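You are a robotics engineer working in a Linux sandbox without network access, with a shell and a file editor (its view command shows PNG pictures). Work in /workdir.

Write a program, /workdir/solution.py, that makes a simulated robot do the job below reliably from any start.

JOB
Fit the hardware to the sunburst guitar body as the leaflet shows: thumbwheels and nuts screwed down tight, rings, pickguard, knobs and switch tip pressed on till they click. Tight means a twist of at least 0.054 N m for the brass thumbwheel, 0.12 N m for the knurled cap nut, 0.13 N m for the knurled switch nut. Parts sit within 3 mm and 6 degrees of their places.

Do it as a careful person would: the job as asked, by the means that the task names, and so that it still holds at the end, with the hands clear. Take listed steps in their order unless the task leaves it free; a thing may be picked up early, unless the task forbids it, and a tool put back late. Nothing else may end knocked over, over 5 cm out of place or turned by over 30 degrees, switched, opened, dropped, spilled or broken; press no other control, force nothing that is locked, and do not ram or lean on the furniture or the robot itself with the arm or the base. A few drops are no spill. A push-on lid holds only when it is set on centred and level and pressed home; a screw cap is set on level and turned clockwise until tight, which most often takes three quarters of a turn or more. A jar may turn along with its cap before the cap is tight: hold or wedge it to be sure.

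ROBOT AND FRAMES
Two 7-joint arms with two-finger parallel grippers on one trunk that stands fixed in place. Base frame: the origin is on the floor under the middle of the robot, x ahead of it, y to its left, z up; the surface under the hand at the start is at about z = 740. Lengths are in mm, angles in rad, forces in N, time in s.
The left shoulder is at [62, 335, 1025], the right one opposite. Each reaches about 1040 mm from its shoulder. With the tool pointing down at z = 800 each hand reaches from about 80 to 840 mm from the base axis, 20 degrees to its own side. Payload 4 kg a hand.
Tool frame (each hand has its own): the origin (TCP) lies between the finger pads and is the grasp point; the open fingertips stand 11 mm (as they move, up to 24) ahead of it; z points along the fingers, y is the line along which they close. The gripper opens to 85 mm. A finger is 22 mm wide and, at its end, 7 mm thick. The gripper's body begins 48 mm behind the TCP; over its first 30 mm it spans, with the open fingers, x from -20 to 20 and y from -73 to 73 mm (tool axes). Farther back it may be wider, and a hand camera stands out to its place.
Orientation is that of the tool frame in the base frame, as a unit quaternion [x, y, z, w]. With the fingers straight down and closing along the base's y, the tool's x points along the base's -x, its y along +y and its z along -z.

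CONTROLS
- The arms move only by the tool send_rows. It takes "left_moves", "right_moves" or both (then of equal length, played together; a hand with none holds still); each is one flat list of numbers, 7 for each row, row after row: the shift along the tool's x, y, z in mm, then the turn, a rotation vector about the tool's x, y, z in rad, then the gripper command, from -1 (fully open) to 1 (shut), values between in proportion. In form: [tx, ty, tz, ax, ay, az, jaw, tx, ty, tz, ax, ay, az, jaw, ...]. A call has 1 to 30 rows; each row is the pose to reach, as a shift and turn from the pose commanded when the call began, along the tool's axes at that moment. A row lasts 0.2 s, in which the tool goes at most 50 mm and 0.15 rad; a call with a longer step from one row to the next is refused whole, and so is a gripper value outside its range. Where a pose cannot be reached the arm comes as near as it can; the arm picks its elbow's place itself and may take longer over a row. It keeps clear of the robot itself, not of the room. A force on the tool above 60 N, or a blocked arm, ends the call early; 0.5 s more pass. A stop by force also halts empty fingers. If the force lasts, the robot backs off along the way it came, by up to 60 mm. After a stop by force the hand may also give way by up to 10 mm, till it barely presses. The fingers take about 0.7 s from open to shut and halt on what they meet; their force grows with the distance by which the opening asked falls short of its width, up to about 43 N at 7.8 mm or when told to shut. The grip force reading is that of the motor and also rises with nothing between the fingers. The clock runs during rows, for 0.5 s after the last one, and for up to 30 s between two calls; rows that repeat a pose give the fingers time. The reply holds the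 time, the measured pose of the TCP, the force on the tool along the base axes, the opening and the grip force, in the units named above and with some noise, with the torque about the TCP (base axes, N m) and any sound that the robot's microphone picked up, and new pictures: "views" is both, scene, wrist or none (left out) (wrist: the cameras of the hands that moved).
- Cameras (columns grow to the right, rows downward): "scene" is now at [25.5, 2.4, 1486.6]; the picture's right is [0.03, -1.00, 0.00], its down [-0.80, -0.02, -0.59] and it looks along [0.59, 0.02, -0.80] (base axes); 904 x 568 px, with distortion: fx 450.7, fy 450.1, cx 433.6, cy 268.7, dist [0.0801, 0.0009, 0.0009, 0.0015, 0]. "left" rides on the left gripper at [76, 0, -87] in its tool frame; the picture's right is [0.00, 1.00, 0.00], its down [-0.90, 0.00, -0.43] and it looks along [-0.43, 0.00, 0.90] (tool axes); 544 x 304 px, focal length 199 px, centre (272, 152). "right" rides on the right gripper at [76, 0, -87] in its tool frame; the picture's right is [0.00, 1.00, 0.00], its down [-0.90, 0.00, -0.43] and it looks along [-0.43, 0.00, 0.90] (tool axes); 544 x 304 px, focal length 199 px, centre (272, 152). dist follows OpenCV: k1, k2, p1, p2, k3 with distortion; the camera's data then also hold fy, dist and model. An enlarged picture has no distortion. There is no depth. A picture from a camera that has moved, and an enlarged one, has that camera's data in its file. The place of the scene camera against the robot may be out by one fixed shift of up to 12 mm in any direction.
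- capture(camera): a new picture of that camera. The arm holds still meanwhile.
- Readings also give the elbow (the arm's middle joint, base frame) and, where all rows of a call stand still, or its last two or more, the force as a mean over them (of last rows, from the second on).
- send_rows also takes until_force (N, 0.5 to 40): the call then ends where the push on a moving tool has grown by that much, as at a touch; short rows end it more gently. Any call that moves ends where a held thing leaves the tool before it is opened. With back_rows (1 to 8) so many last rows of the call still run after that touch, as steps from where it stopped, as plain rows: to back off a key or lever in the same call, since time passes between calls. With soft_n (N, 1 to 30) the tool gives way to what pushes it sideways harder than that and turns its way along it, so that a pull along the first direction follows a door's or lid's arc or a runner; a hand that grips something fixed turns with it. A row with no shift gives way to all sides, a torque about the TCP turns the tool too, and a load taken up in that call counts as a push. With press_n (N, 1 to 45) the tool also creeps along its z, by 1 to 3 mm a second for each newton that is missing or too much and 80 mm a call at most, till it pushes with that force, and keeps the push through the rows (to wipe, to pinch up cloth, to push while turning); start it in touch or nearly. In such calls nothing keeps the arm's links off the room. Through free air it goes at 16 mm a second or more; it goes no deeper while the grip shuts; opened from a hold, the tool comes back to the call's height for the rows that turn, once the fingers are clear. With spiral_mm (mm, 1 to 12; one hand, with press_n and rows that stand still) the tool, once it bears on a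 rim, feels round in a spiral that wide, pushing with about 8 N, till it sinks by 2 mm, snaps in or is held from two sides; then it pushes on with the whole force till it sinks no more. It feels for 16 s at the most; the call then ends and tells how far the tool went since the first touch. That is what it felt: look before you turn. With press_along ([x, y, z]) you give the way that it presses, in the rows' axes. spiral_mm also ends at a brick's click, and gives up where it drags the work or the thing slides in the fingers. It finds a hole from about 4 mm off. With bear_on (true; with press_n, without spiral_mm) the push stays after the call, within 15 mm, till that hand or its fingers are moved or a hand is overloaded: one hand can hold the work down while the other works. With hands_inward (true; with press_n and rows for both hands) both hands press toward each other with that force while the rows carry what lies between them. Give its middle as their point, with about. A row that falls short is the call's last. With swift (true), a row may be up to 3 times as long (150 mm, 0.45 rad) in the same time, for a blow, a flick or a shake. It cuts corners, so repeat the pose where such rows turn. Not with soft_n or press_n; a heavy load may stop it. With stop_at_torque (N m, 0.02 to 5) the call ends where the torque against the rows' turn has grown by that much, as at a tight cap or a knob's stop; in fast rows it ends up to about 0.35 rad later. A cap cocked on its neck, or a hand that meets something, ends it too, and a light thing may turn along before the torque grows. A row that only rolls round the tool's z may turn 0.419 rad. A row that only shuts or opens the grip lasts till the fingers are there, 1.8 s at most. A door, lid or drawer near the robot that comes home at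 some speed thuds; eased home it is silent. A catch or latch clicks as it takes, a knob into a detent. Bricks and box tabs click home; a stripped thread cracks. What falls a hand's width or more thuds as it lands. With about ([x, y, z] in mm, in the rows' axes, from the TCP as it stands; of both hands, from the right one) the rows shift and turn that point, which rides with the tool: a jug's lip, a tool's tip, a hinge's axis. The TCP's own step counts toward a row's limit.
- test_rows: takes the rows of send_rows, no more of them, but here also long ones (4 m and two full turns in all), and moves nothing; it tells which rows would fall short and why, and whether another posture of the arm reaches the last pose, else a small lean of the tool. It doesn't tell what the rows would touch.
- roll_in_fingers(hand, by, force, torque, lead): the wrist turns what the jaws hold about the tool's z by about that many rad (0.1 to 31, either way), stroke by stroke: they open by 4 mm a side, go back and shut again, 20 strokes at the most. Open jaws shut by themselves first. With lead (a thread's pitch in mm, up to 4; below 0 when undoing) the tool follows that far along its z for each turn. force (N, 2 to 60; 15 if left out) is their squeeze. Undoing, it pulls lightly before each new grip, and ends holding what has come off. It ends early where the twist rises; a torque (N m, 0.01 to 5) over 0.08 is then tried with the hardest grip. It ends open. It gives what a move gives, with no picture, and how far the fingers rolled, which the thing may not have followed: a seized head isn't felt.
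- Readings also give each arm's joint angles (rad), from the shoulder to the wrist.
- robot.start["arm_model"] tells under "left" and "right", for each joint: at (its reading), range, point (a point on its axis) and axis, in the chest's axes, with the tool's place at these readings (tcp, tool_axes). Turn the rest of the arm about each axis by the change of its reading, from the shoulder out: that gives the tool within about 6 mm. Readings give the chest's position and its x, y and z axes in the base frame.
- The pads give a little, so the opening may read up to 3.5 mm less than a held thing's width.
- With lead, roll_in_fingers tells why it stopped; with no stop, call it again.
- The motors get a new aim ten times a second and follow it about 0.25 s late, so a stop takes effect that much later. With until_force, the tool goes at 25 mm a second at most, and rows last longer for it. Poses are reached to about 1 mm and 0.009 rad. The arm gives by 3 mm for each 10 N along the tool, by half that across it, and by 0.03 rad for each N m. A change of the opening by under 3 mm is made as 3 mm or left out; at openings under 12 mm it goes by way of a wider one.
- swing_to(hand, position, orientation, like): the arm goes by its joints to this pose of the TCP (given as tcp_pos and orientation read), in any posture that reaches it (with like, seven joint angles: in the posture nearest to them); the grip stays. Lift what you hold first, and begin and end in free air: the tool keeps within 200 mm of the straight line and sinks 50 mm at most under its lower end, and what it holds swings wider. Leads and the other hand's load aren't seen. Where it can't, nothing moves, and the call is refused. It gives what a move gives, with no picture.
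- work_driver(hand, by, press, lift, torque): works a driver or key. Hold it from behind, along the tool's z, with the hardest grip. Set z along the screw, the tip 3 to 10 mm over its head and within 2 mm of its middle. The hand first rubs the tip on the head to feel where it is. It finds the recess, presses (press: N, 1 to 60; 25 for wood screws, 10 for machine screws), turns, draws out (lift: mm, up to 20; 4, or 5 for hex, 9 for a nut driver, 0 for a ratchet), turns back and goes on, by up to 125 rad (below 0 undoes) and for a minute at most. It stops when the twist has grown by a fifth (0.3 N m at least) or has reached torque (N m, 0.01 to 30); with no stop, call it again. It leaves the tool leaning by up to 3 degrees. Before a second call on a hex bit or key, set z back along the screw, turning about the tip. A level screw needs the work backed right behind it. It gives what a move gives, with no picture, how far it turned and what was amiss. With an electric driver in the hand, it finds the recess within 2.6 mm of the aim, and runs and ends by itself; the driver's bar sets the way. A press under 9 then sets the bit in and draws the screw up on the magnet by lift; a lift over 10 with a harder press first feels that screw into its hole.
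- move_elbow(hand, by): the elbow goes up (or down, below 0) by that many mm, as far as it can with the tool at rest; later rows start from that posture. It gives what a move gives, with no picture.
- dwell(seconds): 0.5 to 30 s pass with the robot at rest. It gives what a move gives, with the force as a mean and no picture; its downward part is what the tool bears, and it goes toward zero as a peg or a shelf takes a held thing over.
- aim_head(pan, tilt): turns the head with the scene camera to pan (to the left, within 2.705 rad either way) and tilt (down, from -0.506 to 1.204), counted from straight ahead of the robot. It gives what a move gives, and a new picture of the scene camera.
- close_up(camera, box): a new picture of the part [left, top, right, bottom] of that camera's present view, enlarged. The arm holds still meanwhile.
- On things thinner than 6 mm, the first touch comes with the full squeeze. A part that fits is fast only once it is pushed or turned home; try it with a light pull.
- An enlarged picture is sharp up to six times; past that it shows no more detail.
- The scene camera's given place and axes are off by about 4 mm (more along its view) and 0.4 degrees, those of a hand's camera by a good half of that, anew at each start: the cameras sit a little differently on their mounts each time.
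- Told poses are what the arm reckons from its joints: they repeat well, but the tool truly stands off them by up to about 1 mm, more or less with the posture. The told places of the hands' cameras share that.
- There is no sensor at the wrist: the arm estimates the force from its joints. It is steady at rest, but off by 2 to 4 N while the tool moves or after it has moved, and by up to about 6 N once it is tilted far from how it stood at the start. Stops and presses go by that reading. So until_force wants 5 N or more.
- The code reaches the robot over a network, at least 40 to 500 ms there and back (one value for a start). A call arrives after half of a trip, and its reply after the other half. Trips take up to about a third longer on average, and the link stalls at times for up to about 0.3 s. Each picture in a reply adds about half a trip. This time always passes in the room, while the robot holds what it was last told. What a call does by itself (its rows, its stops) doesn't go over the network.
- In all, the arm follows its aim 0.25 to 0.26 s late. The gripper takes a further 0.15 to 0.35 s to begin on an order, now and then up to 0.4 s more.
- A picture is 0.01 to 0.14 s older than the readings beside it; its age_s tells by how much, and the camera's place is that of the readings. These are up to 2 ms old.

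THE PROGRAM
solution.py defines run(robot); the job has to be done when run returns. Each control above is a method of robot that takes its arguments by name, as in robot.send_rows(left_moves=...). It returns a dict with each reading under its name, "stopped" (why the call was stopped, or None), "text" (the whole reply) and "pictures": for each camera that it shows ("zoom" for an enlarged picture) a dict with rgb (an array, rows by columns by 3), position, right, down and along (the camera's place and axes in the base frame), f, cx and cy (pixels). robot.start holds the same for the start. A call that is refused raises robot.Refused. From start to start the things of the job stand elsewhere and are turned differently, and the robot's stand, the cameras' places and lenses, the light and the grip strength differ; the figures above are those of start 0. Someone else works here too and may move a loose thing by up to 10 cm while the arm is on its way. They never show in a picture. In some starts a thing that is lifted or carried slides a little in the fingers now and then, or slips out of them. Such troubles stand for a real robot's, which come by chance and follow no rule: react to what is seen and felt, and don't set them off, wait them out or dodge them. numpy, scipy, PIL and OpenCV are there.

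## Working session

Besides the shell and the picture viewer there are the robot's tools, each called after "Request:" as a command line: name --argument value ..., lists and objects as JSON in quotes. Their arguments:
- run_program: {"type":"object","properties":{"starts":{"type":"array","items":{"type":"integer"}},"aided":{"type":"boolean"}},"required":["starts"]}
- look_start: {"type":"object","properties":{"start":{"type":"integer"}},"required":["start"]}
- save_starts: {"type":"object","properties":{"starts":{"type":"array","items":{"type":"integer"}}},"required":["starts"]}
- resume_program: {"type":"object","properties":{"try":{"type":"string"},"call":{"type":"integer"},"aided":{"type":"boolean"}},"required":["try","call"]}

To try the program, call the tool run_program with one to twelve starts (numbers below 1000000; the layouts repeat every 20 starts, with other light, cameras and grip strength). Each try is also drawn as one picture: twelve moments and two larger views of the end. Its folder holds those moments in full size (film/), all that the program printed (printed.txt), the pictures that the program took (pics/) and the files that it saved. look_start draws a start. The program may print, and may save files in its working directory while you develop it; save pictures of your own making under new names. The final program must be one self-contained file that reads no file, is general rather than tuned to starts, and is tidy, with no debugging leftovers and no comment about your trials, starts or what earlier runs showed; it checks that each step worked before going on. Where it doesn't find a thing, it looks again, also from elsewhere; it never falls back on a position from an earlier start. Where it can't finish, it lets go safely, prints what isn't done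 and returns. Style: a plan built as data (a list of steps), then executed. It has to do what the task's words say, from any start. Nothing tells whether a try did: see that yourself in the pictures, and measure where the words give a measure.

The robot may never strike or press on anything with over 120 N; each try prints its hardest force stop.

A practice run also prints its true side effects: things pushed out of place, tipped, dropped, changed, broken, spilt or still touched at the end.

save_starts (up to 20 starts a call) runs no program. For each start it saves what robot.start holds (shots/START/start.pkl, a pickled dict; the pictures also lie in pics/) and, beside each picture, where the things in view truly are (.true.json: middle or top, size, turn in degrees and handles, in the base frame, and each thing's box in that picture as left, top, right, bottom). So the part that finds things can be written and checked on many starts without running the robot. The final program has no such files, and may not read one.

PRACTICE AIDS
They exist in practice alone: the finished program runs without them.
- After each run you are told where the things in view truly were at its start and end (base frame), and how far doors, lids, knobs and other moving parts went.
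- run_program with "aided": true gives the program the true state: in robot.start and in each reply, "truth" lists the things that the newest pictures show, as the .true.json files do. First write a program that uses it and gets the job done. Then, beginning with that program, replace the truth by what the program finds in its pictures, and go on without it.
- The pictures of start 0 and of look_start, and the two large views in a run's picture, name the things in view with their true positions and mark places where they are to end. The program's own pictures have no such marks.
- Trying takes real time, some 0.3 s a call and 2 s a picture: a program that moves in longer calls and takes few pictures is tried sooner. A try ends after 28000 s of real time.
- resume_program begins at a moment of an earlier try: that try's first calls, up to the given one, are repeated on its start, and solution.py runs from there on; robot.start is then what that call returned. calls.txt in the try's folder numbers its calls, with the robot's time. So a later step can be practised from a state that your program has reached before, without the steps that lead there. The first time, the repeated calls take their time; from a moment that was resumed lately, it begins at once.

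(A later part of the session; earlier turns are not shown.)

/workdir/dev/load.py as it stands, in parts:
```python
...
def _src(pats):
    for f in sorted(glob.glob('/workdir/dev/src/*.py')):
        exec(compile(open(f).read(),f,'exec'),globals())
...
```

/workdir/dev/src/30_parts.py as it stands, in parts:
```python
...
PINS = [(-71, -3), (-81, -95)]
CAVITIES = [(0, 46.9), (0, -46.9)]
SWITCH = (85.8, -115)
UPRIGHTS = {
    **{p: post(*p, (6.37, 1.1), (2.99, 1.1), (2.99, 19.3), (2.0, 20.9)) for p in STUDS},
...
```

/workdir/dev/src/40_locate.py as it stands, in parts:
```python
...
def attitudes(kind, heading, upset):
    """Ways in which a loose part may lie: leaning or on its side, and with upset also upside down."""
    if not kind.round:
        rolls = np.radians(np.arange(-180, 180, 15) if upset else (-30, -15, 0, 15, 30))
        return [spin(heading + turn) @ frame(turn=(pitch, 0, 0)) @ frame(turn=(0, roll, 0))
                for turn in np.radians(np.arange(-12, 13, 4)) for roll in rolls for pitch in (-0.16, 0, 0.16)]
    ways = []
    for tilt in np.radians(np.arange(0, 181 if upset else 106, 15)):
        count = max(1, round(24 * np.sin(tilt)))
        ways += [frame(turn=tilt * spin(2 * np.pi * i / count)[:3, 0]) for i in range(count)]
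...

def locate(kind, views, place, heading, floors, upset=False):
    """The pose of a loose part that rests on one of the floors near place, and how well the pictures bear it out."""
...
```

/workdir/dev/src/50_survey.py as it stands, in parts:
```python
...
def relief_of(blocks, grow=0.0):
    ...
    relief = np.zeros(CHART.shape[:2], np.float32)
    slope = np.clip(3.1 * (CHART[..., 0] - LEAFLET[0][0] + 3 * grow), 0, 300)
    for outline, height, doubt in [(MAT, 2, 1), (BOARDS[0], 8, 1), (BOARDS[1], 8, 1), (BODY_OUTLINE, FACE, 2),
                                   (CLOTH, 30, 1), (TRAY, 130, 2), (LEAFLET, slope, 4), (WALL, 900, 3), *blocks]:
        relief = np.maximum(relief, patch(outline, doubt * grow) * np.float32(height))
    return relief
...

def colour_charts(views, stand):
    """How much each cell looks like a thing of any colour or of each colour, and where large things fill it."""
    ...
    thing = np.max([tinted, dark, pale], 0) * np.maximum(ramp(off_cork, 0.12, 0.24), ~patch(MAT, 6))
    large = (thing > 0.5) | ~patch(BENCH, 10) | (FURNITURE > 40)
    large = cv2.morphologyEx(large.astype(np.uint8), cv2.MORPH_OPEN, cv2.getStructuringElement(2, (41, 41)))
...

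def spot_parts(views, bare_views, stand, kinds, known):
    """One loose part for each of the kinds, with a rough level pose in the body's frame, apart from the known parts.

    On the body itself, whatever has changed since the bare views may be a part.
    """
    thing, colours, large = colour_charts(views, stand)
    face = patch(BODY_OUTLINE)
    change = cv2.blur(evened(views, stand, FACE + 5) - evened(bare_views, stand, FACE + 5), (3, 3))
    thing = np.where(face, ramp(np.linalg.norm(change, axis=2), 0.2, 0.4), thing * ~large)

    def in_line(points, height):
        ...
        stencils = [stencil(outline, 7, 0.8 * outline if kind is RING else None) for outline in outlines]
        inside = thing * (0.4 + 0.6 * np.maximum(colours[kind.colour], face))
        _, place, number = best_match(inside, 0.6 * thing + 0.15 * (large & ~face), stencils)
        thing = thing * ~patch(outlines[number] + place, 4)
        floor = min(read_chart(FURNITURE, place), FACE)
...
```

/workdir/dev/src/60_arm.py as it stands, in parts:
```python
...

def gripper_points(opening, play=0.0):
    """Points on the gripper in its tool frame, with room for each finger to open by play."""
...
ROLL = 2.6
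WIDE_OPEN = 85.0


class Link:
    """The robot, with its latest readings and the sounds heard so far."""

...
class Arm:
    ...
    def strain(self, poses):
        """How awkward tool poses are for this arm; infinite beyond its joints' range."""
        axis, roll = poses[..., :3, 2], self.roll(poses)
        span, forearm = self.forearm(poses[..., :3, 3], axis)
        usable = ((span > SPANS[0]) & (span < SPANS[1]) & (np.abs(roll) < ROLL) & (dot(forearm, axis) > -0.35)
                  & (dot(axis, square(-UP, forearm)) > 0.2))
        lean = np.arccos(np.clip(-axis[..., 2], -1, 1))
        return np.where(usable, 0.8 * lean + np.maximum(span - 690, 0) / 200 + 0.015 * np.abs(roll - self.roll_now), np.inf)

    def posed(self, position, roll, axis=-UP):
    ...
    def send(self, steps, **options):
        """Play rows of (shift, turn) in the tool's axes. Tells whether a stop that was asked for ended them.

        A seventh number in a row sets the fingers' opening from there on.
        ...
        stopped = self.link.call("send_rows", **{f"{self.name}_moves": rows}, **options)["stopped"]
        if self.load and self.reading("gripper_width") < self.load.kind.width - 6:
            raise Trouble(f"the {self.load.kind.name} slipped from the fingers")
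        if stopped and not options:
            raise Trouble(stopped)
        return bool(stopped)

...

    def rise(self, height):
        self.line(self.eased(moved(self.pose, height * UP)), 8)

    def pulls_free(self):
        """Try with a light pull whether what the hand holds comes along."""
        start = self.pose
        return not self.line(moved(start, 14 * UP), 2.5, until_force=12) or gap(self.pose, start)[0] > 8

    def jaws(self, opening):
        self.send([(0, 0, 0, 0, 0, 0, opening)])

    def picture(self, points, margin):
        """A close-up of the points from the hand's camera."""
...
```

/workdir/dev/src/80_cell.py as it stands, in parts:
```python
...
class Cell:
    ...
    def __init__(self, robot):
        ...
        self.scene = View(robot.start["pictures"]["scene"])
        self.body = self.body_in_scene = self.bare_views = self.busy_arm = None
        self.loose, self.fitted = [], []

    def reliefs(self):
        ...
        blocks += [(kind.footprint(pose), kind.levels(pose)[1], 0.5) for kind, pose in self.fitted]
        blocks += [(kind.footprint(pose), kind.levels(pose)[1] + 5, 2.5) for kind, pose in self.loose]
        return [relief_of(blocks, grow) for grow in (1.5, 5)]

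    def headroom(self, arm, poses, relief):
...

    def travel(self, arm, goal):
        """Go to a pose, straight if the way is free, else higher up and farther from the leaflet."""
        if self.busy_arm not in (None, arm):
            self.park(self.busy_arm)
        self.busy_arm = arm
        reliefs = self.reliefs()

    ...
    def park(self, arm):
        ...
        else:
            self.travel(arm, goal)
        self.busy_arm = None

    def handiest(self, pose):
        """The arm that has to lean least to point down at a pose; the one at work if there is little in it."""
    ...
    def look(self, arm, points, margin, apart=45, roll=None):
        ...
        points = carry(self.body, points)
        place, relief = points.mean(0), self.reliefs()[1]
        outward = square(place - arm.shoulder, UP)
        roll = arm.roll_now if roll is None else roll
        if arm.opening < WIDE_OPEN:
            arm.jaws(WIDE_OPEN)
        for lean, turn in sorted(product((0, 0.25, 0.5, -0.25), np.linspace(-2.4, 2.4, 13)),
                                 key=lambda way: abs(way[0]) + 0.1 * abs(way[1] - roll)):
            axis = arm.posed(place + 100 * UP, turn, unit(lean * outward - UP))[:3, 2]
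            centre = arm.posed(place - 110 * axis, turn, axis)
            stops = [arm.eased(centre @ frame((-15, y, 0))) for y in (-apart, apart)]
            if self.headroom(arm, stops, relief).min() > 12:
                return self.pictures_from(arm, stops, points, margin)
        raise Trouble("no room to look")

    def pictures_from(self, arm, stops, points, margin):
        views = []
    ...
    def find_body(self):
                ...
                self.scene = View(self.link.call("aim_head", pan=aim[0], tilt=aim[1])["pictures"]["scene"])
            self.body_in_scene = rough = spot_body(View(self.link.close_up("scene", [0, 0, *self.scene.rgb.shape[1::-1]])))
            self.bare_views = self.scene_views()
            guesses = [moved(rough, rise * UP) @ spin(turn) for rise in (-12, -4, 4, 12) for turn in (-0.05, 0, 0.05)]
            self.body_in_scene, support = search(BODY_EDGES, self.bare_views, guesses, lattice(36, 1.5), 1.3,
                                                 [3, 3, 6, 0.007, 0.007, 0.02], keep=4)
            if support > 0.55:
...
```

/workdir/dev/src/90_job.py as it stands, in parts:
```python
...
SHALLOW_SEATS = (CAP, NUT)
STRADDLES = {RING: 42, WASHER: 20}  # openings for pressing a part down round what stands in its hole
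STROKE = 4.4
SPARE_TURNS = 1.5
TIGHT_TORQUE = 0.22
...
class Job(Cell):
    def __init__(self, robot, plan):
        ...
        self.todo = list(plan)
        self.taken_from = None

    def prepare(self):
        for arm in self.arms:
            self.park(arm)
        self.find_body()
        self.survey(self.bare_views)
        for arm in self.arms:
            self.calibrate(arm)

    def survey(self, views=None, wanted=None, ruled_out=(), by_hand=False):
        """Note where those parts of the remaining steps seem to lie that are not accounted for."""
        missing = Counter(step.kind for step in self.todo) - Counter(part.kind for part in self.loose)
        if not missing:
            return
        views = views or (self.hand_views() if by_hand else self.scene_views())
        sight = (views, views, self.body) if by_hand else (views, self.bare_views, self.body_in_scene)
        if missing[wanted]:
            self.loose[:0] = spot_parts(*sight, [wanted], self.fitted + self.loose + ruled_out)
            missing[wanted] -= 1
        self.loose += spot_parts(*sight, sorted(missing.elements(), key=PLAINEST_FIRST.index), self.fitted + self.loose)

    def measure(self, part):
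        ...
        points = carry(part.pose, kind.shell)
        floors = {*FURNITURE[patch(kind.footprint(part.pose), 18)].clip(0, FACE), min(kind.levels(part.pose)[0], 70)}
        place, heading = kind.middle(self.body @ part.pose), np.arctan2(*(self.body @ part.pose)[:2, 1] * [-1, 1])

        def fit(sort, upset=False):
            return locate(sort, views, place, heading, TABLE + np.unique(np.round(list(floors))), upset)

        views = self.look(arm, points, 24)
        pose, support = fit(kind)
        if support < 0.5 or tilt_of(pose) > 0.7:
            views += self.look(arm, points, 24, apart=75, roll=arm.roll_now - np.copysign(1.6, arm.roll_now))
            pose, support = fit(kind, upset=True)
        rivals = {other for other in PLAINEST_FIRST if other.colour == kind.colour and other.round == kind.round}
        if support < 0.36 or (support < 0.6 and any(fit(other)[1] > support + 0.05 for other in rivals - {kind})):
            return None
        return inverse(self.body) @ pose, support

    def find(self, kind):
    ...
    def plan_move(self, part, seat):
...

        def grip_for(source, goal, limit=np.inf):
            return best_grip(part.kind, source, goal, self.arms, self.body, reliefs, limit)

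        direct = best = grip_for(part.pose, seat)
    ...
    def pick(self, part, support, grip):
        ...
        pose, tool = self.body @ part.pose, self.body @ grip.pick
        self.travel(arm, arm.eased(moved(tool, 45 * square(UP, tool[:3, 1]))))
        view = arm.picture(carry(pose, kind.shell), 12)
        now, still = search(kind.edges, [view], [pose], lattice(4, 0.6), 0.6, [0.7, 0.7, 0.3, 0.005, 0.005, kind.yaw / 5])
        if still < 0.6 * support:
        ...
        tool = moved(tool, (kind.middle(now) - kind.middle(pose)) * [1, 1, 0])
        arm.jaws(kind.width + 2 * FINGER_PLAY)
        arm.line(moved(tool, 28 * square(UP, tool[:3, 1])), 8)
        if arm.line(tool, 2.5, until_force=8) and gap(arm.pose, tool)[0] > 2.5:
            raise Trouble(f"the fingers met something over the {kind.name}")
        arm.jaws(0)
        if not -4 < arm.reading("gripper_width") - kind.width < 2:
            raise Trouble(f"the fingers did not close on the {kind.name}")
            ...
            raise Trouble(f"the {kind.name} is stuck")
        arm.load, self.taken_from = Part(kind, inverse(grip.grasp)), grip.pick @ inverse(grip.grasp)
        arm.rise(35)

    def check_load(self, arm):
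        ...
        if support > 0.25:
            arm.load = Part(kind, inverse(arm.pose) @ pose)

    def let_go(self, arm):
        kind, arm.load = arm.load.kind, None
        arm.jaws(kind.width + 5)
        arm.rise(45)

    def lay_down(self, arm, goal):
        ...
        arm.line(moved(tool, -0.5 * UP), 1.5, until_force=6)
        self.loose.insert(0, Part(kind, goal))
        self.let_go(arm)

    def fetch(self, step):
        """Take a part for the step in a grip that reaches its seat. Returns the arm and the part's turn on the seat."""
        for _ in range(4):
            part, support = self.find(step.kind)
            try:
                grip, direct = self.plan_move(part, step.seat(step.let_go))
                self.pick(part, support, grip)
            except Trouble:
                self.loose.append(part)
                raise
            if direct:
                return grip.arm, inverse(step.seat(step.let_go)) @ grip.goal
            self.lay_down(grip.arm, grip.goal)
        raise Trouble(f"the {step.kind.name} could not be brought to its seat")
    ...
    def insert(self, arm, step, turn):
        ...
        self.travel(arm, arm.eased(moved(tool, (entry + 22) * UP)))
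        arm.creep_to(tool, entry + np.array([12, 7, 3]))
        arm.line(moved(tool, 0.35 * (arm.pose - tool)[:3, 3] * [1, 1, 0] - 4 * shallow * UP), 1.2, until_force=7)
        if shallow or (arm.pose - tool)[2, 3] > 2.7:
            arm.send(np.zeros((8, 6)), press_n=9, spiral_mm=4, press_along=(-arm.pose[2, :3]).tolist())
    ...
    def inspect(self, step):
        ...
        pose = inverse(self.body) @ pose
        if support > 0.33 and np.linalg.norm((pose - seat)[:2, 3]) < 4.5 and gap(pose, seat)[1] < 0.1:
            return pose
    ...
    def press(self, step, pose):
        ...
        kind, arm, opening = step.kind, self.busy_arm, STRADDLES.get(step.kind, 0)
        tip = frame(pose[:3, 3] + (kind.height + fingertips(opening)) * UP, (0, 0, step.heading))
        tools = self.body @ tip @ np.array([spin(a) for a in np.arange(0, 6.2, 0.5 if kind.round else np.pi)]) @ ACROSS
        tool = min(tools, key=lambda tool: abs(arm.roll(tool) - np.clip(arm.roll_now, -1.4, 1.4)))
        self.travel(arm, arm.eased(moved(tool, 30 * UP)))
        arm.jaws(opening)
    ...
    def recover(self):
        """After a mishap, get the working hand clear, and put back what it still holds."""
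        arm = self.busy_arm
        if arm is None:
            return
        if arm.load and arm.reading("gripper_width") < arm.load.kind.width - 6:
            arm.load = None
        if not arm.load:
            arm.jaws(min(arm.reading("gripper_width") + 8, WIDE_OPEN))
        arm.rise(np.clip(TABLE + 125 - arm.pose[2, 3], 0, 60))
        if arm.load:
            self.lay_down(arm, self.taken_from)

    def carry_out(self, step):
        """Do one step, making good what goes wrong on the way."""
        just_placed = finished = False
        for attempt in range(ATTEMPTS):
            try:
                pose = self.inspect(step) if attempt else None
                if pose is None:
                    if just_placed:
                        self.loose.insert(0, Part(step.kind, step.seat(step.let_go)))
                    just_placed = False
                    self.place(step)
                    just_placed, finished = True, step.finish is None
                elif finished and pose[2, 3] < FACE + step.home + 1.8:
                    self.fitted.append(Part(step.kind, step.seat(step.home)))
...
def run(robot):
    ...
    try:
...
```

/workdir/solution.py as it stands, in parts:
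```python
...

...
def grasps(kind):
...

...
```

```bash
cd /workdir/dev; cp -r src /tmp/src_bak_1; python3 - <<'E'
import re
def sub(f,a,b,n=1):
    s=open('src/'+f).read(); assert s.count(a)>=1,(f,a); 
    if n==1: assert s.count(a)==1,(f,a,s.count(a))
    open('src/'+f,'w').write(s.replace(a,b))

# ---- parts: cavities
sub('30_parts.py','''CAVITIES = [(0, 46.9), (0, -46.9)]
''','''CAVITIES = [(0, 46.9), (0, -46.9)]
CAVITY_DEPTH = 11.0
''')
sub('50_survey.py','''    slope = np.clip(3.1 * (CHART[..., 0] - LEAFLET[0][0] + 3 * grow), 0, 300)
    for outline, height, doubt in [(MAT, 2, 1), (BOARDS[0], 8, 1), (BOARDS[1], 8, 1), (BODY_OUTLINE, FACE, 2),
''','''    slope = np.clip(3.1 * (CHART[..., 0] - LEAFLET[0][0] + 3 * grow), 0, 300)
    face = FACE - CAVITY_DEPTH * sum(patch(np.add(box(34.5 - grow, 18.5 - grow), place)) for place in CAVITIES)
    for outline, height, doubt in [(MAT, 2, 1), (BOARDS[0], 8, 1), (BOARDS[1], 8, 1), (BODY_OUTLINE, face, 2),
''')
sub('50_survey.py',"(FURNITURE > 40)","(FURNITURE > 32)")
sub('50_survey.py','''def colour_charts(views, stand):''','''def changes(views, earlier, stand, height):
    """How much each cell at that height looks otherwise than it did in the earlier views."""
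    change = cv2.blur(evened(views, stand, height) - evened(earlier, stand, height), (3, 3))
    return ramp(np.linalg.norm(change, axis=2), 0.2, 0.4)


def colour_charts(views, stand):''')
sub('50_survey.py','''def spot_parts(views, bare_views, stand, kinds, known):
    """One loose part for each of the kinds, with a rough level pose in the body's frame, apart from the known parts.

    On the body itself, whatever has changed since the bare views may be a part.
    """
    thing, colours, large = colour_charts(views, stand)
    face = patch(BODY_OUTLINE)
    change = cv2.blur(evened(views, stand, FACE + 5) - evened(bare_views, stand, FACE + 5), (3, 3))
    thing = np.where(face, ramp(np.linalg.norm(change, axis=2), 0.2, 0.4), thing * ~large)
''','''def spot_parts(views, earlier, stand, kinds, known):
    """One loose part for each of the kinds, with a rough level pose in the body's frame, apart from the known parts.

    What has changed since the earlier views counts for more, and on the body itself nothing else counts.
    """
    thing, colours, large = colour_charts(views, stand)
    face = patch(BODY_OUTLINE)
    thing = np.where(face, changes(views, earlier, stand, FACE + 5), thing * ~large)
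    novelty = np.where(face, 0.8, 0.6 + 0.4 * changes(views, earlier, stand, 12))
''')
sub('50_survey.py','''        inside = thing * (0.4 + 0.6 * np.maximum(colours[kind.colour], face))
        _, place, number = best_match(inside, 0.6 * thing + 0.15 * (large & ~face), stencils)
''','''        inside = thing * (0.4 + 0.6 * np.maximum(colours[kind.colour], face))
        _, place, number = best_match(novelty * inside, novelty * (0.6 * thing + 0.15 * (large & ~face)), stencils)
''')

# ---- arm
sub('60_arm.py','''def gripper_points(opening, play=0.0):''','''@lru_cache(maxsize=None)
def gripper_points(opening, play=0.0):''')
sub('60_arm.py','''WIDE_OPEN = 85.0
''','''WIDE_OPEN = 85.0
EASY_POSTURE = (-0.5, 0.16, 0.0, 1.67, 0.0, 1.31)

Load = namedtuple("Load", "kind pose width")
''')
sub('60_arm.py','''        """How awkward tool poses are for this arm; infinite beyond its joints' range."""
        axis, roll = poses[..., :3, 2], self.roll(poses)
        span, forearm = self.forearm(poses[..., :3, 3], axis)
        usable = ((span > SPANS[0]) & (span < SPANS[1]) & (np.abs(roll) < ROLL) & (dot(forearm, axis) > -0.35)
                  & (dot(axis, square(-UP, forearm)) > 0.2))
        lean = np.arccos(np.clip(-axis[..., 2], -1, 1))
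        return np.where(usable, 0.8 * lean + np.maximum(span - 690, 0) / 200 + 0.015 * np.abs(roll - self.roll_now), np.inf)
''','''        """How awkward tool poses are for this arm; infinite beyond its joints' range or near the other shoulder."""
        position, axis, roll = poses[..., :3, 3], poses[..., :3, 2], self.roll(poses)
        span, forearm = self.forearm(position, axis)
        wrist = position - HAND * axis
        usable = ((span > SPANS[0] - 1) & (span < SPANS[1] + 1) & (np.abs(roll) < ROLL)
                  & (dot(forearm, axis) > -0.35) & (dot(axis, square(-UP, forearm)) > 0.2)
                  & ((wrist[..., 0] > 185) | (self.side * wrist[..., 1] > -200)))
        lean = np.arccos(np.clip(-axis[..., 2], -1, 1))
        cost = 0.8 * lean + np.maximum(span - 690, 0) / 200 + 0.015 * np.abs(roll - self.roll_now)
        return np.where(usable, cost, np.inf)
''')
sub('60_arm.py','''        """Play rows of (shift, turn) in the tool's axes. Tells whether a stop that was asked for ended them.
''','''        """Play rows of (shift, turn) in the tool's axes. Tells whether a harmless stop ended them early.
''')
sub('60_arm.py','''        if self.load and self.reading("gripper_width") < self.load.kind.width - 6:
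            raise Trouble(f"the {self.load.kind.name} slipped from the fingers")
        if stopped and not options:
            raise Trouble(stopped)
''','''        lost_touch = "left the tool" in (stopped or "")
        if self.load and (lost_touch or self.reading("gripper_width") < self.load.width - 6):
            name, self.load = self.load.kind.name, None
            raise Trouble(f"the {name} slipped from the fingers")
        if stopped and not options and not lost_touch:
            raise Trouble(stopped)
''')
sub('60_arm.py','''    def rise(self, height):
        self.line(self.eased(moved(self.pose, height * UP)), 8)
''','''    def rise(self, height):
        goal = self.eased(moved(self.pose, height * UP))
        if self.line(goal, 8):
            self.line(goal, 8)

    def unwind(self):
        """Bring the joints back to their easy posture, with the tool ending where it is."""
        if np.abs(np.subtract(self.reading("joint angles")[:6], EASY_POSTURE)).max() > 0.8:
            self.link.call("swing_to", hand=self.name, position=list(self.reading("tcp_pos")),
                           orientation=list(self.reading("orientation")),
                           like=[*EASY_POSTURE, float(-self.side * self.roll_now)])
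''')
E
cat > src/70_grasp.py <<'E'


# ---------------------------------------------------------------- choosing grips

ACROSS = spin(np.pi / 2) @ POINT_DOWN
PITCHES = np.radians([0, *(sign * a for a in (6, 12, 18, 25, 35, 45, 55, 65, 78, 90) for sign in (-1, 1))])
FINGER_PLAY = 4.5
HOVER = 45.0

# A hold is a pair of faces on a part, x off its middle. The fingers may not go below its floor.
Hold = namedtuple("Hold", "x width low high floor reach cost")
LESSER_HOLDS = {BRIDGE: Hold(0, 5.3, 9.0, 13.2, 9.4, 10, 0.7), RING: Hold(21.6, 3.75, 0, 8, -np.inf, 10, 0.3)}

Grip = namedtuple("Grip", "cost arm grasp width pick goal")
NO_GRIP = Grip(np.inf, None, None, None, None, None)


@lru_cache(maxsize=None)
def grasps(kind):
    """The ways to hold a part, the best first: costs, tool poses in its frame, widths and sideways leans allowed."""
    main = Hold(0, kind.width, *kind.waist, -np.inf, 40 if kind in (TAIL, BRIDGE) else 20, 0)
    sides = [np.eye(4)] if len(kind.turns) > 1 else [np.eye(4), spin(np.pi)]
    ways = []
    for hold in filter(None, (main, LESSER_HOLDS.get(kind))):
        tip, tall = fingertips(hold.width), hold.high - hold.low
        heights = np.linspace(hold.low - 1, hold.high, 60)
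        shifts = [(0, x) for x in range(-8, 9, 4)] if kind.round else [(y, 0) for y in range(-40, 41, 10)]
        for pitch, (along, aside), depth, side in product(PITCHES, shifts, np.arange(-7, 9, 0.7), sides):
            grasp = (frame((hold.x, along, hold.low + tall / 2), (pitch, 0, 0)) @ ACROSS
                     @ frame((aside, 0, depth - tip)) @ side)
            x, _, z = carry(inverse(grasp), (hold.x, along, 0) + heights[:, None] * UP).T
            held = ((np.abs(x) < 10.5) & (z < tip)) * (tall + 1) / len(heights)
            cover, lowest = held[heights >= hold.low].sum(), carry(grasp, [(-11, 0, tip), (11, 0, tip)])[:, 2].min()
            if cover > min(2.0, 0.6 * tall) and abs(along) <= hold.reach and lowest > hold.floor:
                cost = (hold.cost + max(1 - held.sum() / min(tall + 1, 10), 0) ** 2 + 0.2 * abs(pitch)
                        + 0.02 * abs(aside) + 0.012 * abs(along) + 0.003 * abs(depth))
                ways.append((cost, grasp, hold.width, max(cover - 3, 0) * 2 / hold.width * (hold is main)))
    ways.sort(key=lambda way: way[0])
    return tuple(np.array(column) for column in zip(*ways))


def lifted(tools, height):
    """Tool poses drawn back upward, in the plane of the pads."""
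    tools = np.array(tools)
    tools[..., :3, 3] += height * square(UP, tools[..., :3, 1])
    return tools


def crowding(poses, points, reliefs):
    """What it costs that the gripper comes near things at these poses; infinite where it would touch them."""
    close, roomy = (clearance(poses, points, relief) for relief in reliefs)
    free = (close > 0.2) & (clearance(lifted(poses, HOVER), points, reliefs[1]) > 2)
    return np.where(free, 0.1 * np.maximum(2.5 - close, 0) ** 2 + 0.2 * (roomy < 0), np.inf)


def likeness(poses, other):
    """Which of the tool poses are much the same as the other."""
    near = np.linalg.norm(poses[..., :3, 3] - other[:3, 3], axis=-1) < 12
    return near & ((poses[..., :3, :3] * other[:3, :3]).sum((-1, -2)) > 2.9)


def best_grip(kind, source, goal, arms, body, reliefs, failed=(), limit=np.inf):
    """The easiest way for one hand to take a part from the source to the goal, both in the body's frame.

    A long part may be taken with the tool leaning sideways, as it rights itself between the pads.
    Picks like those of the failed grips cost more.
    """
    leans = [0] if kind.round else [0, -0.1, 0.1, -0.2, 0.2, -0.3, 0.3]
    pivot = frame((0, 0, kind.waist.mean()))
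    sources = np.array([source @ turn @ pivot @ frame(turn=(0, lean, 0)) @ inverse(pivot)
                        for turn in kind.turns for lean in leans])
    goals, leans = goal @ np.array(kind.turns), np.abs(leans * len(kind.turns))
    costs, ways, widths, lean_limits = grasps(kind)
    picks, places = sources @ ways[:, None], goals @ ways[:, None]
    extras = np.where(leans <= lean_limits[:, None], 2 * leans, np.inf)
    best = NO_GRIP._replace(cost=limit)
    for arm in arms:
        taking = arm.strain(body @ picks) + extras + sum(0.4 * likeness(picks, grip.pick) for grip in failed)
        leaving = arm.strain(body @ places)
        bounds = costs + taking.min(1) + leaving.min(1)
        for i in np.argsort(bounds):
            if bounds[i] >= best.cost:
                break
            leave = leaving[i] + crowding(places[i], gripper_points(widths[i], FINGER_PLAY - 2), reliefs)
            if costs[i] + taking[i].min() + leave.min() >= best.cost:
                continue
            take = taking[i] + crowding(picks[i], gripper_points(widths[i], FINGER_PLAY), reliefs)
            cost = costs[i] + take.min() + leave.min()
            if cost < best.cost:
                best = Grip(cost, arm, ways[i], widths[i], picks[i, take.argmin()], goals[leave.argmin()])
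    return best if best.arm else NO_GRIP


def stages(kind, arms, body, relief):
    """Poses in which a part can be laid down on a free, flat spot that is near to both arms, upright ones first."""
    spots = carry(body, np.dstack([CHART, 0 * relief]))
    far = np.max([np.linalg.norm(spots - arm.shoulder, axis=2) for arm in arms], 0) / 100
    ways = [spin(a) for a in ([0] if kind.round else np.arange(2 * 4 // len(kind.turns)) * np.pi / 4)]
    if kind.round:
        ways += [spin(a) @ frame(turn=(np.pi / 2, 0, 0)) for a in np.arange(6) * np.pi / 3]
    for way in ways:
        outline = kind.footprint(way)
        for level in (2, 8):
            flat, busy = cv2.erode(np.float32(relief == level), np.ones((7, 7))), (relief > 8) | ~patch(BENCH)
            score, place, _ = best_match(200 * flat - far, 50 * busy, [stencil(outline, 28)])
            if score > 185:
                yield moved(way, (*place, level - kind.levels(way)[0]))
E
python3 - <<'E'
def sub(f,a,b,n=1):
    f='/workdir/dev/src/'+f; s=open(f).read(); assert s.count(a)==1,(f,a,s.count(a))
    open(f,'w').write(s.replace(a,b))
# ---- cell
sub('80_cell.py','''        self.body = self.body_in_scene = self.bare_views = self.busy_arm = None
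        self.loose, self.fitted = [], []
''','''        self.body = self.body_in_scene = self.earlier_views = self.busy_arm = None
        self.loose, self.fitted, self.on_rests = [], [], []
''')
sub('80_cell.py','''        blocks += [(kind.footprint(pose), kind.levels(pose)[1] + 5, 2.5) for kind, pose in self.loose]
''','''        blocks += [(kind.footprint(pose), kind.levels(pose)[1] + 5, 2.5) for kind, pose in self.loose]
        blocks += [(kind.footprint(pose), kind.levels(pose)[0], 1) for kind, pose in self.on_rests]
''')
sub('80_cell.py','''            self.travel(arm, goal)
        self.busy_arm = None
''','''            self.travel(arm, goal)
        arm.unwind()
        self.busy_arm = None
''')
sub('80_cell.py','''        place, relief = points.mean(0), self.reliefs()[1]
        outward = square(place - arm.shoulder, UP)
        roll = arm.roll_now if roll is None else roll
        if arm.opening < WIDE_OPEN:
            arm.jaws(WIDE_OPEN)
        for lean, turn in sorted(product((0, 0.25, 0.5, -0.25), np.linspace(-2.4, 2.4, 13)),
                                 key=lambda way: abs(way[0]) + 0.1 * abs(way[1] - roll)):
            axis = arm.posed(place + 100 * UP, turn, unit(lean * outward - UP))[:3, 2]
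            centre = arm.posed(place - 110 * axis, turn, axis)
            stops = [arm.eased(centre @ frame((-15, y, 0))) for y in (-apart, apart)]
            if self.headroom(arm, stops, relief).min() > 12:
                return self.pictures_from(arm, stops, points, margin)
        raise Trouble("no room to look")
''','''        place, relief = points.mean(0), self.reliefs()[1]
        roll = arm.roll_now if roll is None else roll
        if arm.opening < WIDE_OPEN:
            arm.jaws(WIDE_OPEN)
        ways = product((0, 0.25, 0.5, 0.8), np.arange(8) * np.pi / 4, np.linspace(-2.4, 2.4, 13), (110, 170))
        for lean, bearing, turn, back in sorted(ways, key=lambda w: w[0] + 0.1 * abs(w[2] - roll) + w[3] / 150):
            axis = arm.posed(place + 100 * UP, turn, unit(lean * spin(bearing)[:3, 0] - UP))[:3, 2]
            centre = arm.posed(place - back * axis, turn, axis)
            stops = np.array([arm.eased(centre @ frame((-15, y, 0))) for y in (-apart, apart)])
            sight = np.vstack([np.linspace(place, carry(stop, CAMERA_AT), 30)[2:] for stop in stops])
            if (np.isfinite(arm.strain(stops)).all() and self.headroom(arm, stops, relief).min() > 12
                    and clearance(inverse(self.body), sight, FURNITURE) > 0):
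                return self.pictures_from(arm, stops, points, margin)
        raise Trouble("no room to look")
''')
sub('80_cell.py','''            self.body_in_scene = rough = spot_body(View(self.link.close_up("scene", [0, 0, *self.scene.rgb.shape[1::-1]])))
            self.bare_views = self.scene_views()
            guesses = [moved(rough, rise * UP) @ spin(turn) for rise in (-12, -4, 4, 12) for turn in (-0.05, 0, 0.05)]
            self.body_in_scene, support = search(BODY_EDGES, self.bare_views, guesses, lattice(36, 1.5), 1.3,
''','''            whole = View(self.link.close_up("scene", [0, 0, *self.scene.rgb.shape[1::-1]]))
            self.body_in_scene = rough = spot_body(whole)
            self.earlier_views = self.scene_views()
            guesses = [moved(rough, rise * UP) @ spin(turn) for rise in (-12, -4, 4, 12) for turn in (-0.05, 0, 0.05)]
            self.body_in_scene, support = search(BODY_EDGES, self.earlier_views, guesses, lattice(36, 1.5), 1.3,
''')

# ---- job
sub('90_job.py',"STRADDLES = {RING: 42, WASHER: 20}","STRADDLES = {RING: 76, WASHER: 20}")
sub('90_job.py',"SPARE_TURNS = 1.5","SPARE_TURNS = 1.0")
sub('90_job.py','''        self.taken_from = None

    def prepare(self):
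        for arm in self.arms:
            self.park(arm)
        self.find_body()
        self.survey(self.bare_views)
        for arm in self.arms:
            self.calibrate(arm)
''','''        self.taken_from = None
        self.failed_grips, self.seat_in_use = [], False

    def prepare(self):
        for arm in self.arms:
            self.persist(self.park, arm)
        self.persist(self.find_body)
        self.survey(self.earlier_views)
        for arm in self.arms:
            self.persist(self.calibrate, arm)

    def persist(self, action, *arguments):
        """Do something, and after a mishap try it twice more."""
        for _ in range(2):
            try:
                return action(*arguments)
            except Trouble as trouble:
                print(f"Trying again: {trouble}")
                self.recover()
        return action(*arguments)
''')
sub('90_job.py','''        sight = (views, views, self.body) if by_hand else (views, self.bare_views, self.body_in_scene)
        if missing[wanted]:
            self.loose[:0] = spot_parts(*sight, [wanted], self.fitted + self.loose + ruled_out)
            missing[wanted] -= 1
        self.loose += spot_parts(*sight, sorted(missing.elements(), key=PLAINEST_FIRST.index), self.fitted + self.loose)
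''','''        sight = (views, views, self.body) if by_hand else (views, self.earlier_views, self.body_in_scene)
        if missing[wanted]:
            self.loose[:0] = spot_parts(*sight, [wanted], self.on_rests + self.loose + ruled_out)
            missing[wanted] -= 1
        kinds = sorted(missing.elements(), key=PLAINEST_FIRST.index)
        self.loose += spot_parts(*sight, kinds, self.on_rests + self.loose)
''')
sub('90_job.py','''        floors = {*FURNITURE[patch(kind.footprint(part.pose), 18)].clip(0, FACE), min(kind.levels(part.pose)[0], 70)}
        place, heading = kind.middle(self.body @ part.pose), np.arctan2(*(self.body @ part.pose)[:2, 1] * [-1, 1])

        def fit(sort, upset=False):
            return locate(sort, views, place, heading, TABLE + np.unique(np.round(list(floors))), upset)

        views = self.look(arm, points, 24)
        pose, support = fit(kind)
        if support < 0.5 or tilt_of(pose) > 0.7:
            views += self.look(arm, points, 24, apart=75, roll=arm.roll_now - np.copysign(1.6, arm.roll_now))
            pose, support = fit(kind, upset=True)
        rivals = {other for other in PLAINEST_FIRST if other.colour == kind.colour and other.round == kind.round}
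        if support < 0.36 or (support < 0.6 and any(fit(other)[1] > support + 0.05 for other in rivals - {kind})):
            return None
        return inverse(self.body) @ pose, support
''','''        floors = set(np.round(FURNITURE[patch(kind.footprint(part.pose), 18)].clip(0, FACE)))
        floors |= set(np.arange(FACE, FACE + 27, 4)) if FACE in floors else set()
        place, heading = kind.middle(self.body @ part.pose), np.arctan2(*(self.body @ part.pose)[:2, 1] * [-1, 1])

        def fit(sort, upset):
            rests = {8 + REST_RISE} if 8 in floors and sort in ON_RESTS else set()
            return locate(sort, views, place, heading, TABLE + np.array(sorted(floors | rests)), upset)

        views = self.look(arm, points, 24)
        pose, support = fit(kind, 1)
        if support < 0.5 or tilt_of(pose) > 0.7:
            views += self.look(arm, points, 24, apart=75, roll=arm.roll_now - np.copysign(1.6, arm.roll_now))
            pose, support = fit(kind, 2)
        rivals = {other for other in PLAINEST_FIRST if other.colour == kind.colour and other.round == kind.round}
        if support < 0.36 or (support < 0.6 and any(fit(other, 0)[1] > support + 0.05 for other in rivals - {kind})):
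            return None
        return inverse(self.body) @ pose, support
''')
sub('40_locate.py','''    """Ways in which a loose part may lie: leaning or on its side, and with upset also upside down."""
    if not kind.round:
        rolls = np.radians(np.arange(-180, 180, 15) if upset else (-30, -15, 0, 15, 30))
        return [spin(heading + turn) @ frame(turn=(pitch, 0, 0)) @ frame(turn=(0, roll, 0))
                for turn in np.radians(np.arange(-12, 13, 4)) for roll in rolls for pitch in (-0.16, 0, 0.16)]
    ways = []
    for tilt in np.radians(np.arange(0, 181 if upset else 106, 15)):
''','''    """Ways in which a loose part may lie: level (upset 0), leaning or on its side (1), or anyhow (2)."""
    if not kind.round:
        rolls = np.radians([(0,), (-30, -15, 0, 15, 30), range(-180, 180, 15)][upset])
        pitches = [(0,), (-0.16, 0, 0.16), (-0.32, -0.16, 0, 0.16, 0.32)][upset]
        return [spin(heading + turn) @ frame(turn=(pitch, 0, 0)) @ frame(turn=(0, roll, 0))
                for turn in np.radians(np.arange(-12, 13, 4)) for roll in rolls for pitch in pitches]
    ways = []
    for tilt in np.radians(np.arange(0, (1, 106, 181)[upset], 15)):
''')
sub('40_locate.py',"def locate(kind, views, place, heading, floors, upset=False):","def locate(kind, views, place, heading, floors, upset):")
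sub('90_job.py','''        def grip_for(source, goal, limit=np.inf):
            return best_grip(part.kind, source, goal, self.arms, self.body, reliefs, limit)
''','''        def grip_for(source, goal, limit=np.inf):
            return best_grip(part.kind, source, goal, self.arms, self.body, reliefs, self.failed_grips, limit)
''')
sub('90_job.py','''        self.travel(arm, arm.eased(moved(tool, 45 * square(UP, tool[:3, 1]))))
        view = arm.picture(carry(pose, kind.shell), 12)
''','''        self.take_over(arm)
        arm.jaws(grip.width + 2 * FINGER_PLAY)
        self.travel(arm, arm.eased(lifted(tool, HOVER)))
        view = arm.picture(carry(pose, kind.shell), 12)
''')
sub('90_job.py','''        arm.jaws(kind.width + 2 * FINGER_PLAY)
        arm.line(moved(tool, 28 * square(UP, tool[:3, 1])), 8)
''','''        arm.line(lifted(tool, 28), 8)
''')
sub('90_job.py','''        if not -4 < arm.reading("gripper_width") - kind.width < 2:''','''        if not -4 < arm.reading("gripper_width") - grip.width < 2:''')
sub('90_job.py','''        arm.load, self.taken_from = Part(kind, inverse(grip.grasp)), grip.pick @ inverse(grip.grasp)
        arm.rise(35)
''','''        arm.load, self.taken_from = Load(kind, inverse(grip.grasp), grip.width), grip.pick @ inverse(grip.grasp)
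        if kind in ON_RESTS and abs(kind.levels(part.pose)[0] - 8 - REST_RISE) < 2.5:
            self.on_rests.append(part)
        arm.rise(35)
''')
sub('90_job.py','''            arm.load = Part(kind, inverse(arm.pose) @ pose)

    def let_go(self, arm):
        kind, arm.load = arm.load.kind, None
        arm.jaws(kind.width + 5)
''','''            arm.load = arm.load._replace(pose=inverse(arm.pose) @ pose)

    def let_go(self, arm):
        width, arm.load = arm.load.width, None
        arm.jaws(width + 5)
''')
sub('90_job.py','''            part, support = self.find(step.kind)
            try:
                grip, direct = self.plan_move(part, step.seat(step.let_go))
                self.pick(part, support, grip)
            except Trouble:
                self.loose.append(part)
                raise
''','''            part, support = self.find(step.kind)
            grip = None
            try:
                grip, direct = self.plan_move(part, step.seat(step.let_go))
                self.pick(part, support, grip)
            except Trouble:
                self.loose.append(part)
                self.failed_grips += [grip] if grip else []
                raise
''')
sub('90_job.py','''        arm.creep_to(tool, entry + np.array([12, 7, 3]))
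''','''        arm.creep_to(tool, entry + np.array([12, 7, 3]))
        self.seat_in_use = True
''')
sub('90_job.py',"if support > 0.33 and np.linalg.norm","if support > (0.38 if kind.round else 0.5) and np.linalg.norm")
sub('90_job.py','''        tip = frame(pose[:3, 3] + (kind.height + fingertips(opening)) * UP, (0, 0, step.heading))
        tools = self.body @ tip @ np.array([spin(a) for a in np.arange(0, 6.2, 0.5 if kind.round else np.pi)]) @ ACROSS
''','''        tip = frame(pose[:3, 3] + (kind.height + fingertips(opening)) * UP, (0, 0, step.heading))
        headings = np.arange(0, 6.2, 0.5 if kind.round else np.pi)
        tools = self.body @ tip @ np.array([spin(heading) for heading in headings]) @ POINT_DOWN
''')
sub('90_job.py','''        """After a mishap, get the working hand clear, and put back what it still holds."""
        arm = self.busy_arm
        if arm is None:
            return
        if arm.load and arm.reading("gripper_width") < arm.load.kind.width - 6:
            arm.load = None
        if not arm.load:
            arm.jaws(min(arm.reading("gripper_width") + 8, WIDE_OPEN))
        arm.rise(np.clip(TABLE + 125 - arm.pose[2, 3], 0, 60))
        if arm.load:
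            self.lay_down(arm, self.taken_from)

    def carry_out(self, step):
        """Do one step, making good what goes wrong on the way."""
        just_placed = finished = False
        for attempt in range(ATTEMPTS):
            try:
                pose = self.inspect(step) if attempt else None
                if pose is None:
                    if just_placed:
                        self.loose.insert(0, Part(step.kind, step.seat(step.let_go)))
                    just_placed = False
                    self.place(step)
                    just_placed, finished = True, step.finish is None
''','''        """Get the working hand clear, put back what it still holds, and park it."""
        for _ in range(3):
            arm = self.busy_arm
            try:
                if arm:
                    if not arm.load:
                        arm.jaws(min(round(arm.reading("gripper_width")) + 8, WIDE_OPEN))
                    arm.rise(np.clip(TABLE + 125 - arm.pose[2, 3], 0, 60))
                    if arm.load:
                        self.lay_down(arm, self.taken_from)
                    self.park(arm)
                return
            except Trouble as trouble:
                print(f"While getting clear: {trouble}")

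    def carry_out(self, step):
        """Do one step, making good what goes wrong on the way."""
        self.failed_grips, self.seat_in_use, finished = [], False, False
        self.earlier_views = self.persist(self.scene_views)
        for _ in range(ATTEMPTS):
            try:
                pose = self.inspect(step) if self.seat_in_use else None
                if pose is None:
                    if self.seat_in_use:
                        self.loose.insert(0, Part(step.kind, step.seat(step.let_go)))
                    self.seat_in_use, finished = False, step.finish is None
                    self.place(step)
''')
sub('90_job.py','''    try:
        job.recover()
        if job.busy_arm:
            job.park(job.busy_arm)
    except Trouble as trouble:
        print(f"The hands could not be parked: {trouble}.")
''','''    job.recover()
''')
sub('80_cell.py','''    def travel(self, arm, goal):
        """Go to a pose, straight if the way is free, else higher up and farther from the leaflet."""
        if self.busy_arm not in (None, arm):
            self.park(self.busy_arm)
        self.busy_arm = arm
''','''    def take_over(self, arm):
        """Make this the one arm at work."""
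        if self.busy_arm not in (None, arm):
            self.park(self.busy_arm)
        self.busy_arm = arm

    def travel(self, arm, goal):
        """Go to a pose, straight if the way is free, else higher up and farther from the leaflet."""
        self.take_over(arm)
''')
E
grep -n "take_over\|STRADDLES\|POINT_DOWN" src/90_job.py
```

```text
8:STRADDLES = {RING: 76, WASHER: 20}  # openings for pressing a part down round what stands in its hole
119:        self.take_over(arm)
268:        kind, arm, opening = step.kind, self.busy_arm, STRADDLES.get(step.kind, 0)
271:        tools = self.body @ tip @ np.array([spin(heading) for heading in headings]) @ POINT_DOWN
```

```bash
cd /workdir/dev; python3 - <<'E'
def sub(f,a,b,n=1):
    f='/workdir/dev/'+f; s=open(f).read(); assert s.count(a)==1,(f,a,s.count(a))
    open(f,'w').write(s.replace(a,b))
sub('src/90_job.py','''        floors = set(np.round(FURNITURE[patch(kind.footprint(part.pose), 18)].clip(0, FACE)))
''','''        floors = {0, 2, 8, FACE - CAVITY_DEPTH, FACE} & set(FURNITURE[patch(kind.footprint(part.pose), 18)]) or {0}
''')
sub('src/90_job.py','''        self.loose.insert(0, Part(kind, goal))
        self.let_go(arm)
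''','''        self.loose.insert(0, Part(kind, goal))
        self.on_rests = [part for part in self.on_rests if gap(part.pose, goal)[0] > 5]
        self.let_go(arm)
''')
sub('tail.py',"fingertips(part.kind.width)","fingertips(g.width)")
E
cat > t_plan.py <<'E'
from load import *
from truth import things
import time
KN={'chrome pickup':PICKUP,'saddle bridge':BRIDGE,'tailpiece bar':TAIL,'switch washer':WASHER,'pickup ring':RING,'black pickguard':GUARD,'brass thumbwheel':WHEEL,'knurled cap nut':CAP,'gold volume knob':GOLD,'black tone knob':BLACK,'knurled switch nut':NUT,'amber switch tip':TIP}
class Fake:
    def __init__(s,n): s.start=pickle.load(open(f'/workdir/shots/{n}/start.pkl','rb'))
def layout(s):
    T=things(s); w=[t for t in T if t['name']=='switch washer'][0]; body=frame(np.array(w['centre'])-[7,-275,16]); parts=[]
    for t in T:
        k=KN.get(t['name'])
        if not k: continue
        c=carry(inverse(body),t['centre']); tilt=t.get('tilt',0)
        p=frame((c[0],c[1],0),(0,0,np.radians(t['yaw']+(90 if k is GUARD else 0))))
        p[2,3]=max(0,c[2]-k.height/2); p[2,3]=min([0,2,8,15.3,p[2,3]+1.1],key=lambda f:abs(f-p[2,3]))
        parts.append((Part(k,p),tilt))
    return body,parts
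def job_for(s):
    j=Job(Fake(s),PLAN); j.body,parts=layout(s); j.loose=[p for p,_ in parts]; return j,parts
tl=lambda p: np.degrees(tilt_of(p @ POINT_DOWN))
def trial(j,part,step):
    out=[]
    for _ in range(3):
        try: g,d=j.plan_move(part,step.seat(step.let_go))
        except Trouble: return out+['FAIL'],9
        out.append('%s c%.2f w%.0f pitch%.0f tilt%.0f z%.1f'%(g.arm.name[0],g.cost,g.width,tl(g.grasp),tl(g.pick),carry(g.grasp,(0,0,fingertips(g.width)))[2]))
        if d: return out,g.cost+len(out)-1
        part=Part(part.kind,g.goal)
    return out+['LOOP'],9
if __name__=='__main__':
  for s in map(int,sys.argv[1].split(',')):
    j,parts=job_for(s); t0=time.time()
    for step in PLAN:
        c=[(p,t) for p,t in parts if p.kind is step.kind and any(p is q for q in j.loose)]
        if c:
            part,tilt=c[0]; j.loose=[q for q in j.loose if q is not part]
            out,cost=trial(j,part,step)
            if cost>0.75: print(s,step.kind.name,part.pose[:3,3].round(),'tilt',tilt,out)
        j.fitted.append(Part(step.kind,step.seat(step.home)))
    print(s,'done %.0fs'%(time.time()-t0),flush=True)
E
(./r.sh t_plan.py 0,1,2,3,4,5,6,7,8,9 > /tmp/a.txt 2>&1 & ./r.sh t_plan.py 10,11,12,13,14,15,16,17,18,19 > /tmp/b.txt 2>&1; wait); cat /tmp/a.txt /tmp/b.txt
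```

```text
0 done 21s
1 done 10s
2 tailpiece [ 122. -459.    0.] tilt 0 ['r c1.31 w19 pitch6 tilt8 z5.2']
2 cap nut [ 146. -219.    0.] tilt 0 ['r c0.87 w16 pitch12 tilt12 z4.8']
2 done 23s
3 pickup ring [258. 323.   0.] tilt 0 ['FAIL']
3 done 18s
4 done 11s
5 bridge [ 100. -477.    0.] tilt 0 ['FAIL']
5 pickup ring [265. 328.   0.] tilt 0 ['l c2.34 w4 pitch25 tilt25 z5.3', 'l c0.17 w47 pitch0 tilt0 z1.9']
5 black knob [ 273. -225.    0.] tilt 0 ['r c2.29 w25 pitch35 tilt35 z6.9']
5 done 125s
6 tailpiece [ 277. -266.    0.] tilt 0 ['r c1.56 w19 pitch6 tilt8 z5.2']
6 done 16s
7 tailpiece [ 230. -218.    0.] tilt 0 ['FAIL']
7 cap nut [ 265. -297.    0.] tilt 0 ['r c1.44 w16 pitch35 tilt35 z8.7']
7 done 24s
8 cap nut [ 286. -288.    0.] tilt 0 ['r c1.00 w16 pitch18 tilt18 z5.8']
8 pickup ring [ 62. 504.   0.] tilt 0 ['l c1.55 w4 pitch18 tilt18 z5.3', 'l c0.20 w47 pitch0 tilt0 z1.9']
8 done 20s
9 pickup ring [212. 301.   0.] tilt 0 ['l c0.85 w47 pitch12 tilt12 z4.7']
9 done 11s
10 done 27s
11 bridge [  13. -448.    0.] tilt 0 ['r c0.81 w13 pitch0 tilt6 z3.7']
11 done 10s
12 done 14s
13 done 12s
14 cap nut [ 169. -220.    0.] tilt 0 ['r c0.81 w16 pitch6 tilt6 z4.9']
14 done 14s
15 tailpiece [   2. -455.    0.] tilt 0 ['r c0.98 w19 pitch18 tilt18 z5.2']
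15 bridge [ 179. -253.    0.] tilt 0 ['FAIL']
15 pickup [-52. 502.   5.] tilt 7 ['l c0.04 w38 pitch0 tilt0 z11.0', 'r c0.09 w38 pitch0 tilt0 z11.0']
15 pickup ring [208. 316.   5.] tilt 5 ['l c1.97 w47 pitch35 tilt35 z5.1']
15 pickguard [123. 372.  15.] tilt 0 ['FAIL']
15 done 40s
16 pickup ring [ 23. 504.   0.] tilt 0 ['l c1.67 w4 pitch18 tilt18 z5.3', 'l c0.17 w47 pitch0 tilt0 z1.9']
16 pickup ring [245. 346.   0.] tilt 0 ['l c1.15 w47 pitch12 tilt12 z4.0']
16 done 16s
17 bridge [  27. -218.    0.] tilt 0 ['r c0.96 w5 pitch0 tilt0 z9.7']
17 pickup ring [ -4. 279.   8.] tilt 9 ['r c1.05 w47 pitch12 tilt12 z4.0']
17 pickguard [118. 378.  15.] tilt 0 ['FAIL']
17 done 18s
18 cap nut [ 265. -241.    0.] tilt 0 ['r c1.34 w16 pitch25 tilt25 z6.7']
18 pickup ring [231. 319.   0.] tilt 0 ['l c0.69 w4 pitch0 tilt0 z2.6', 'r c0.18 w47 pitch0 tilt0 z1.9']
18 done 27s
19 bridge [ -90. -219.    0.] tilt 0 ['l c0.94 w5 pitch0 tilt0 z9.7']
19 done 14s
```

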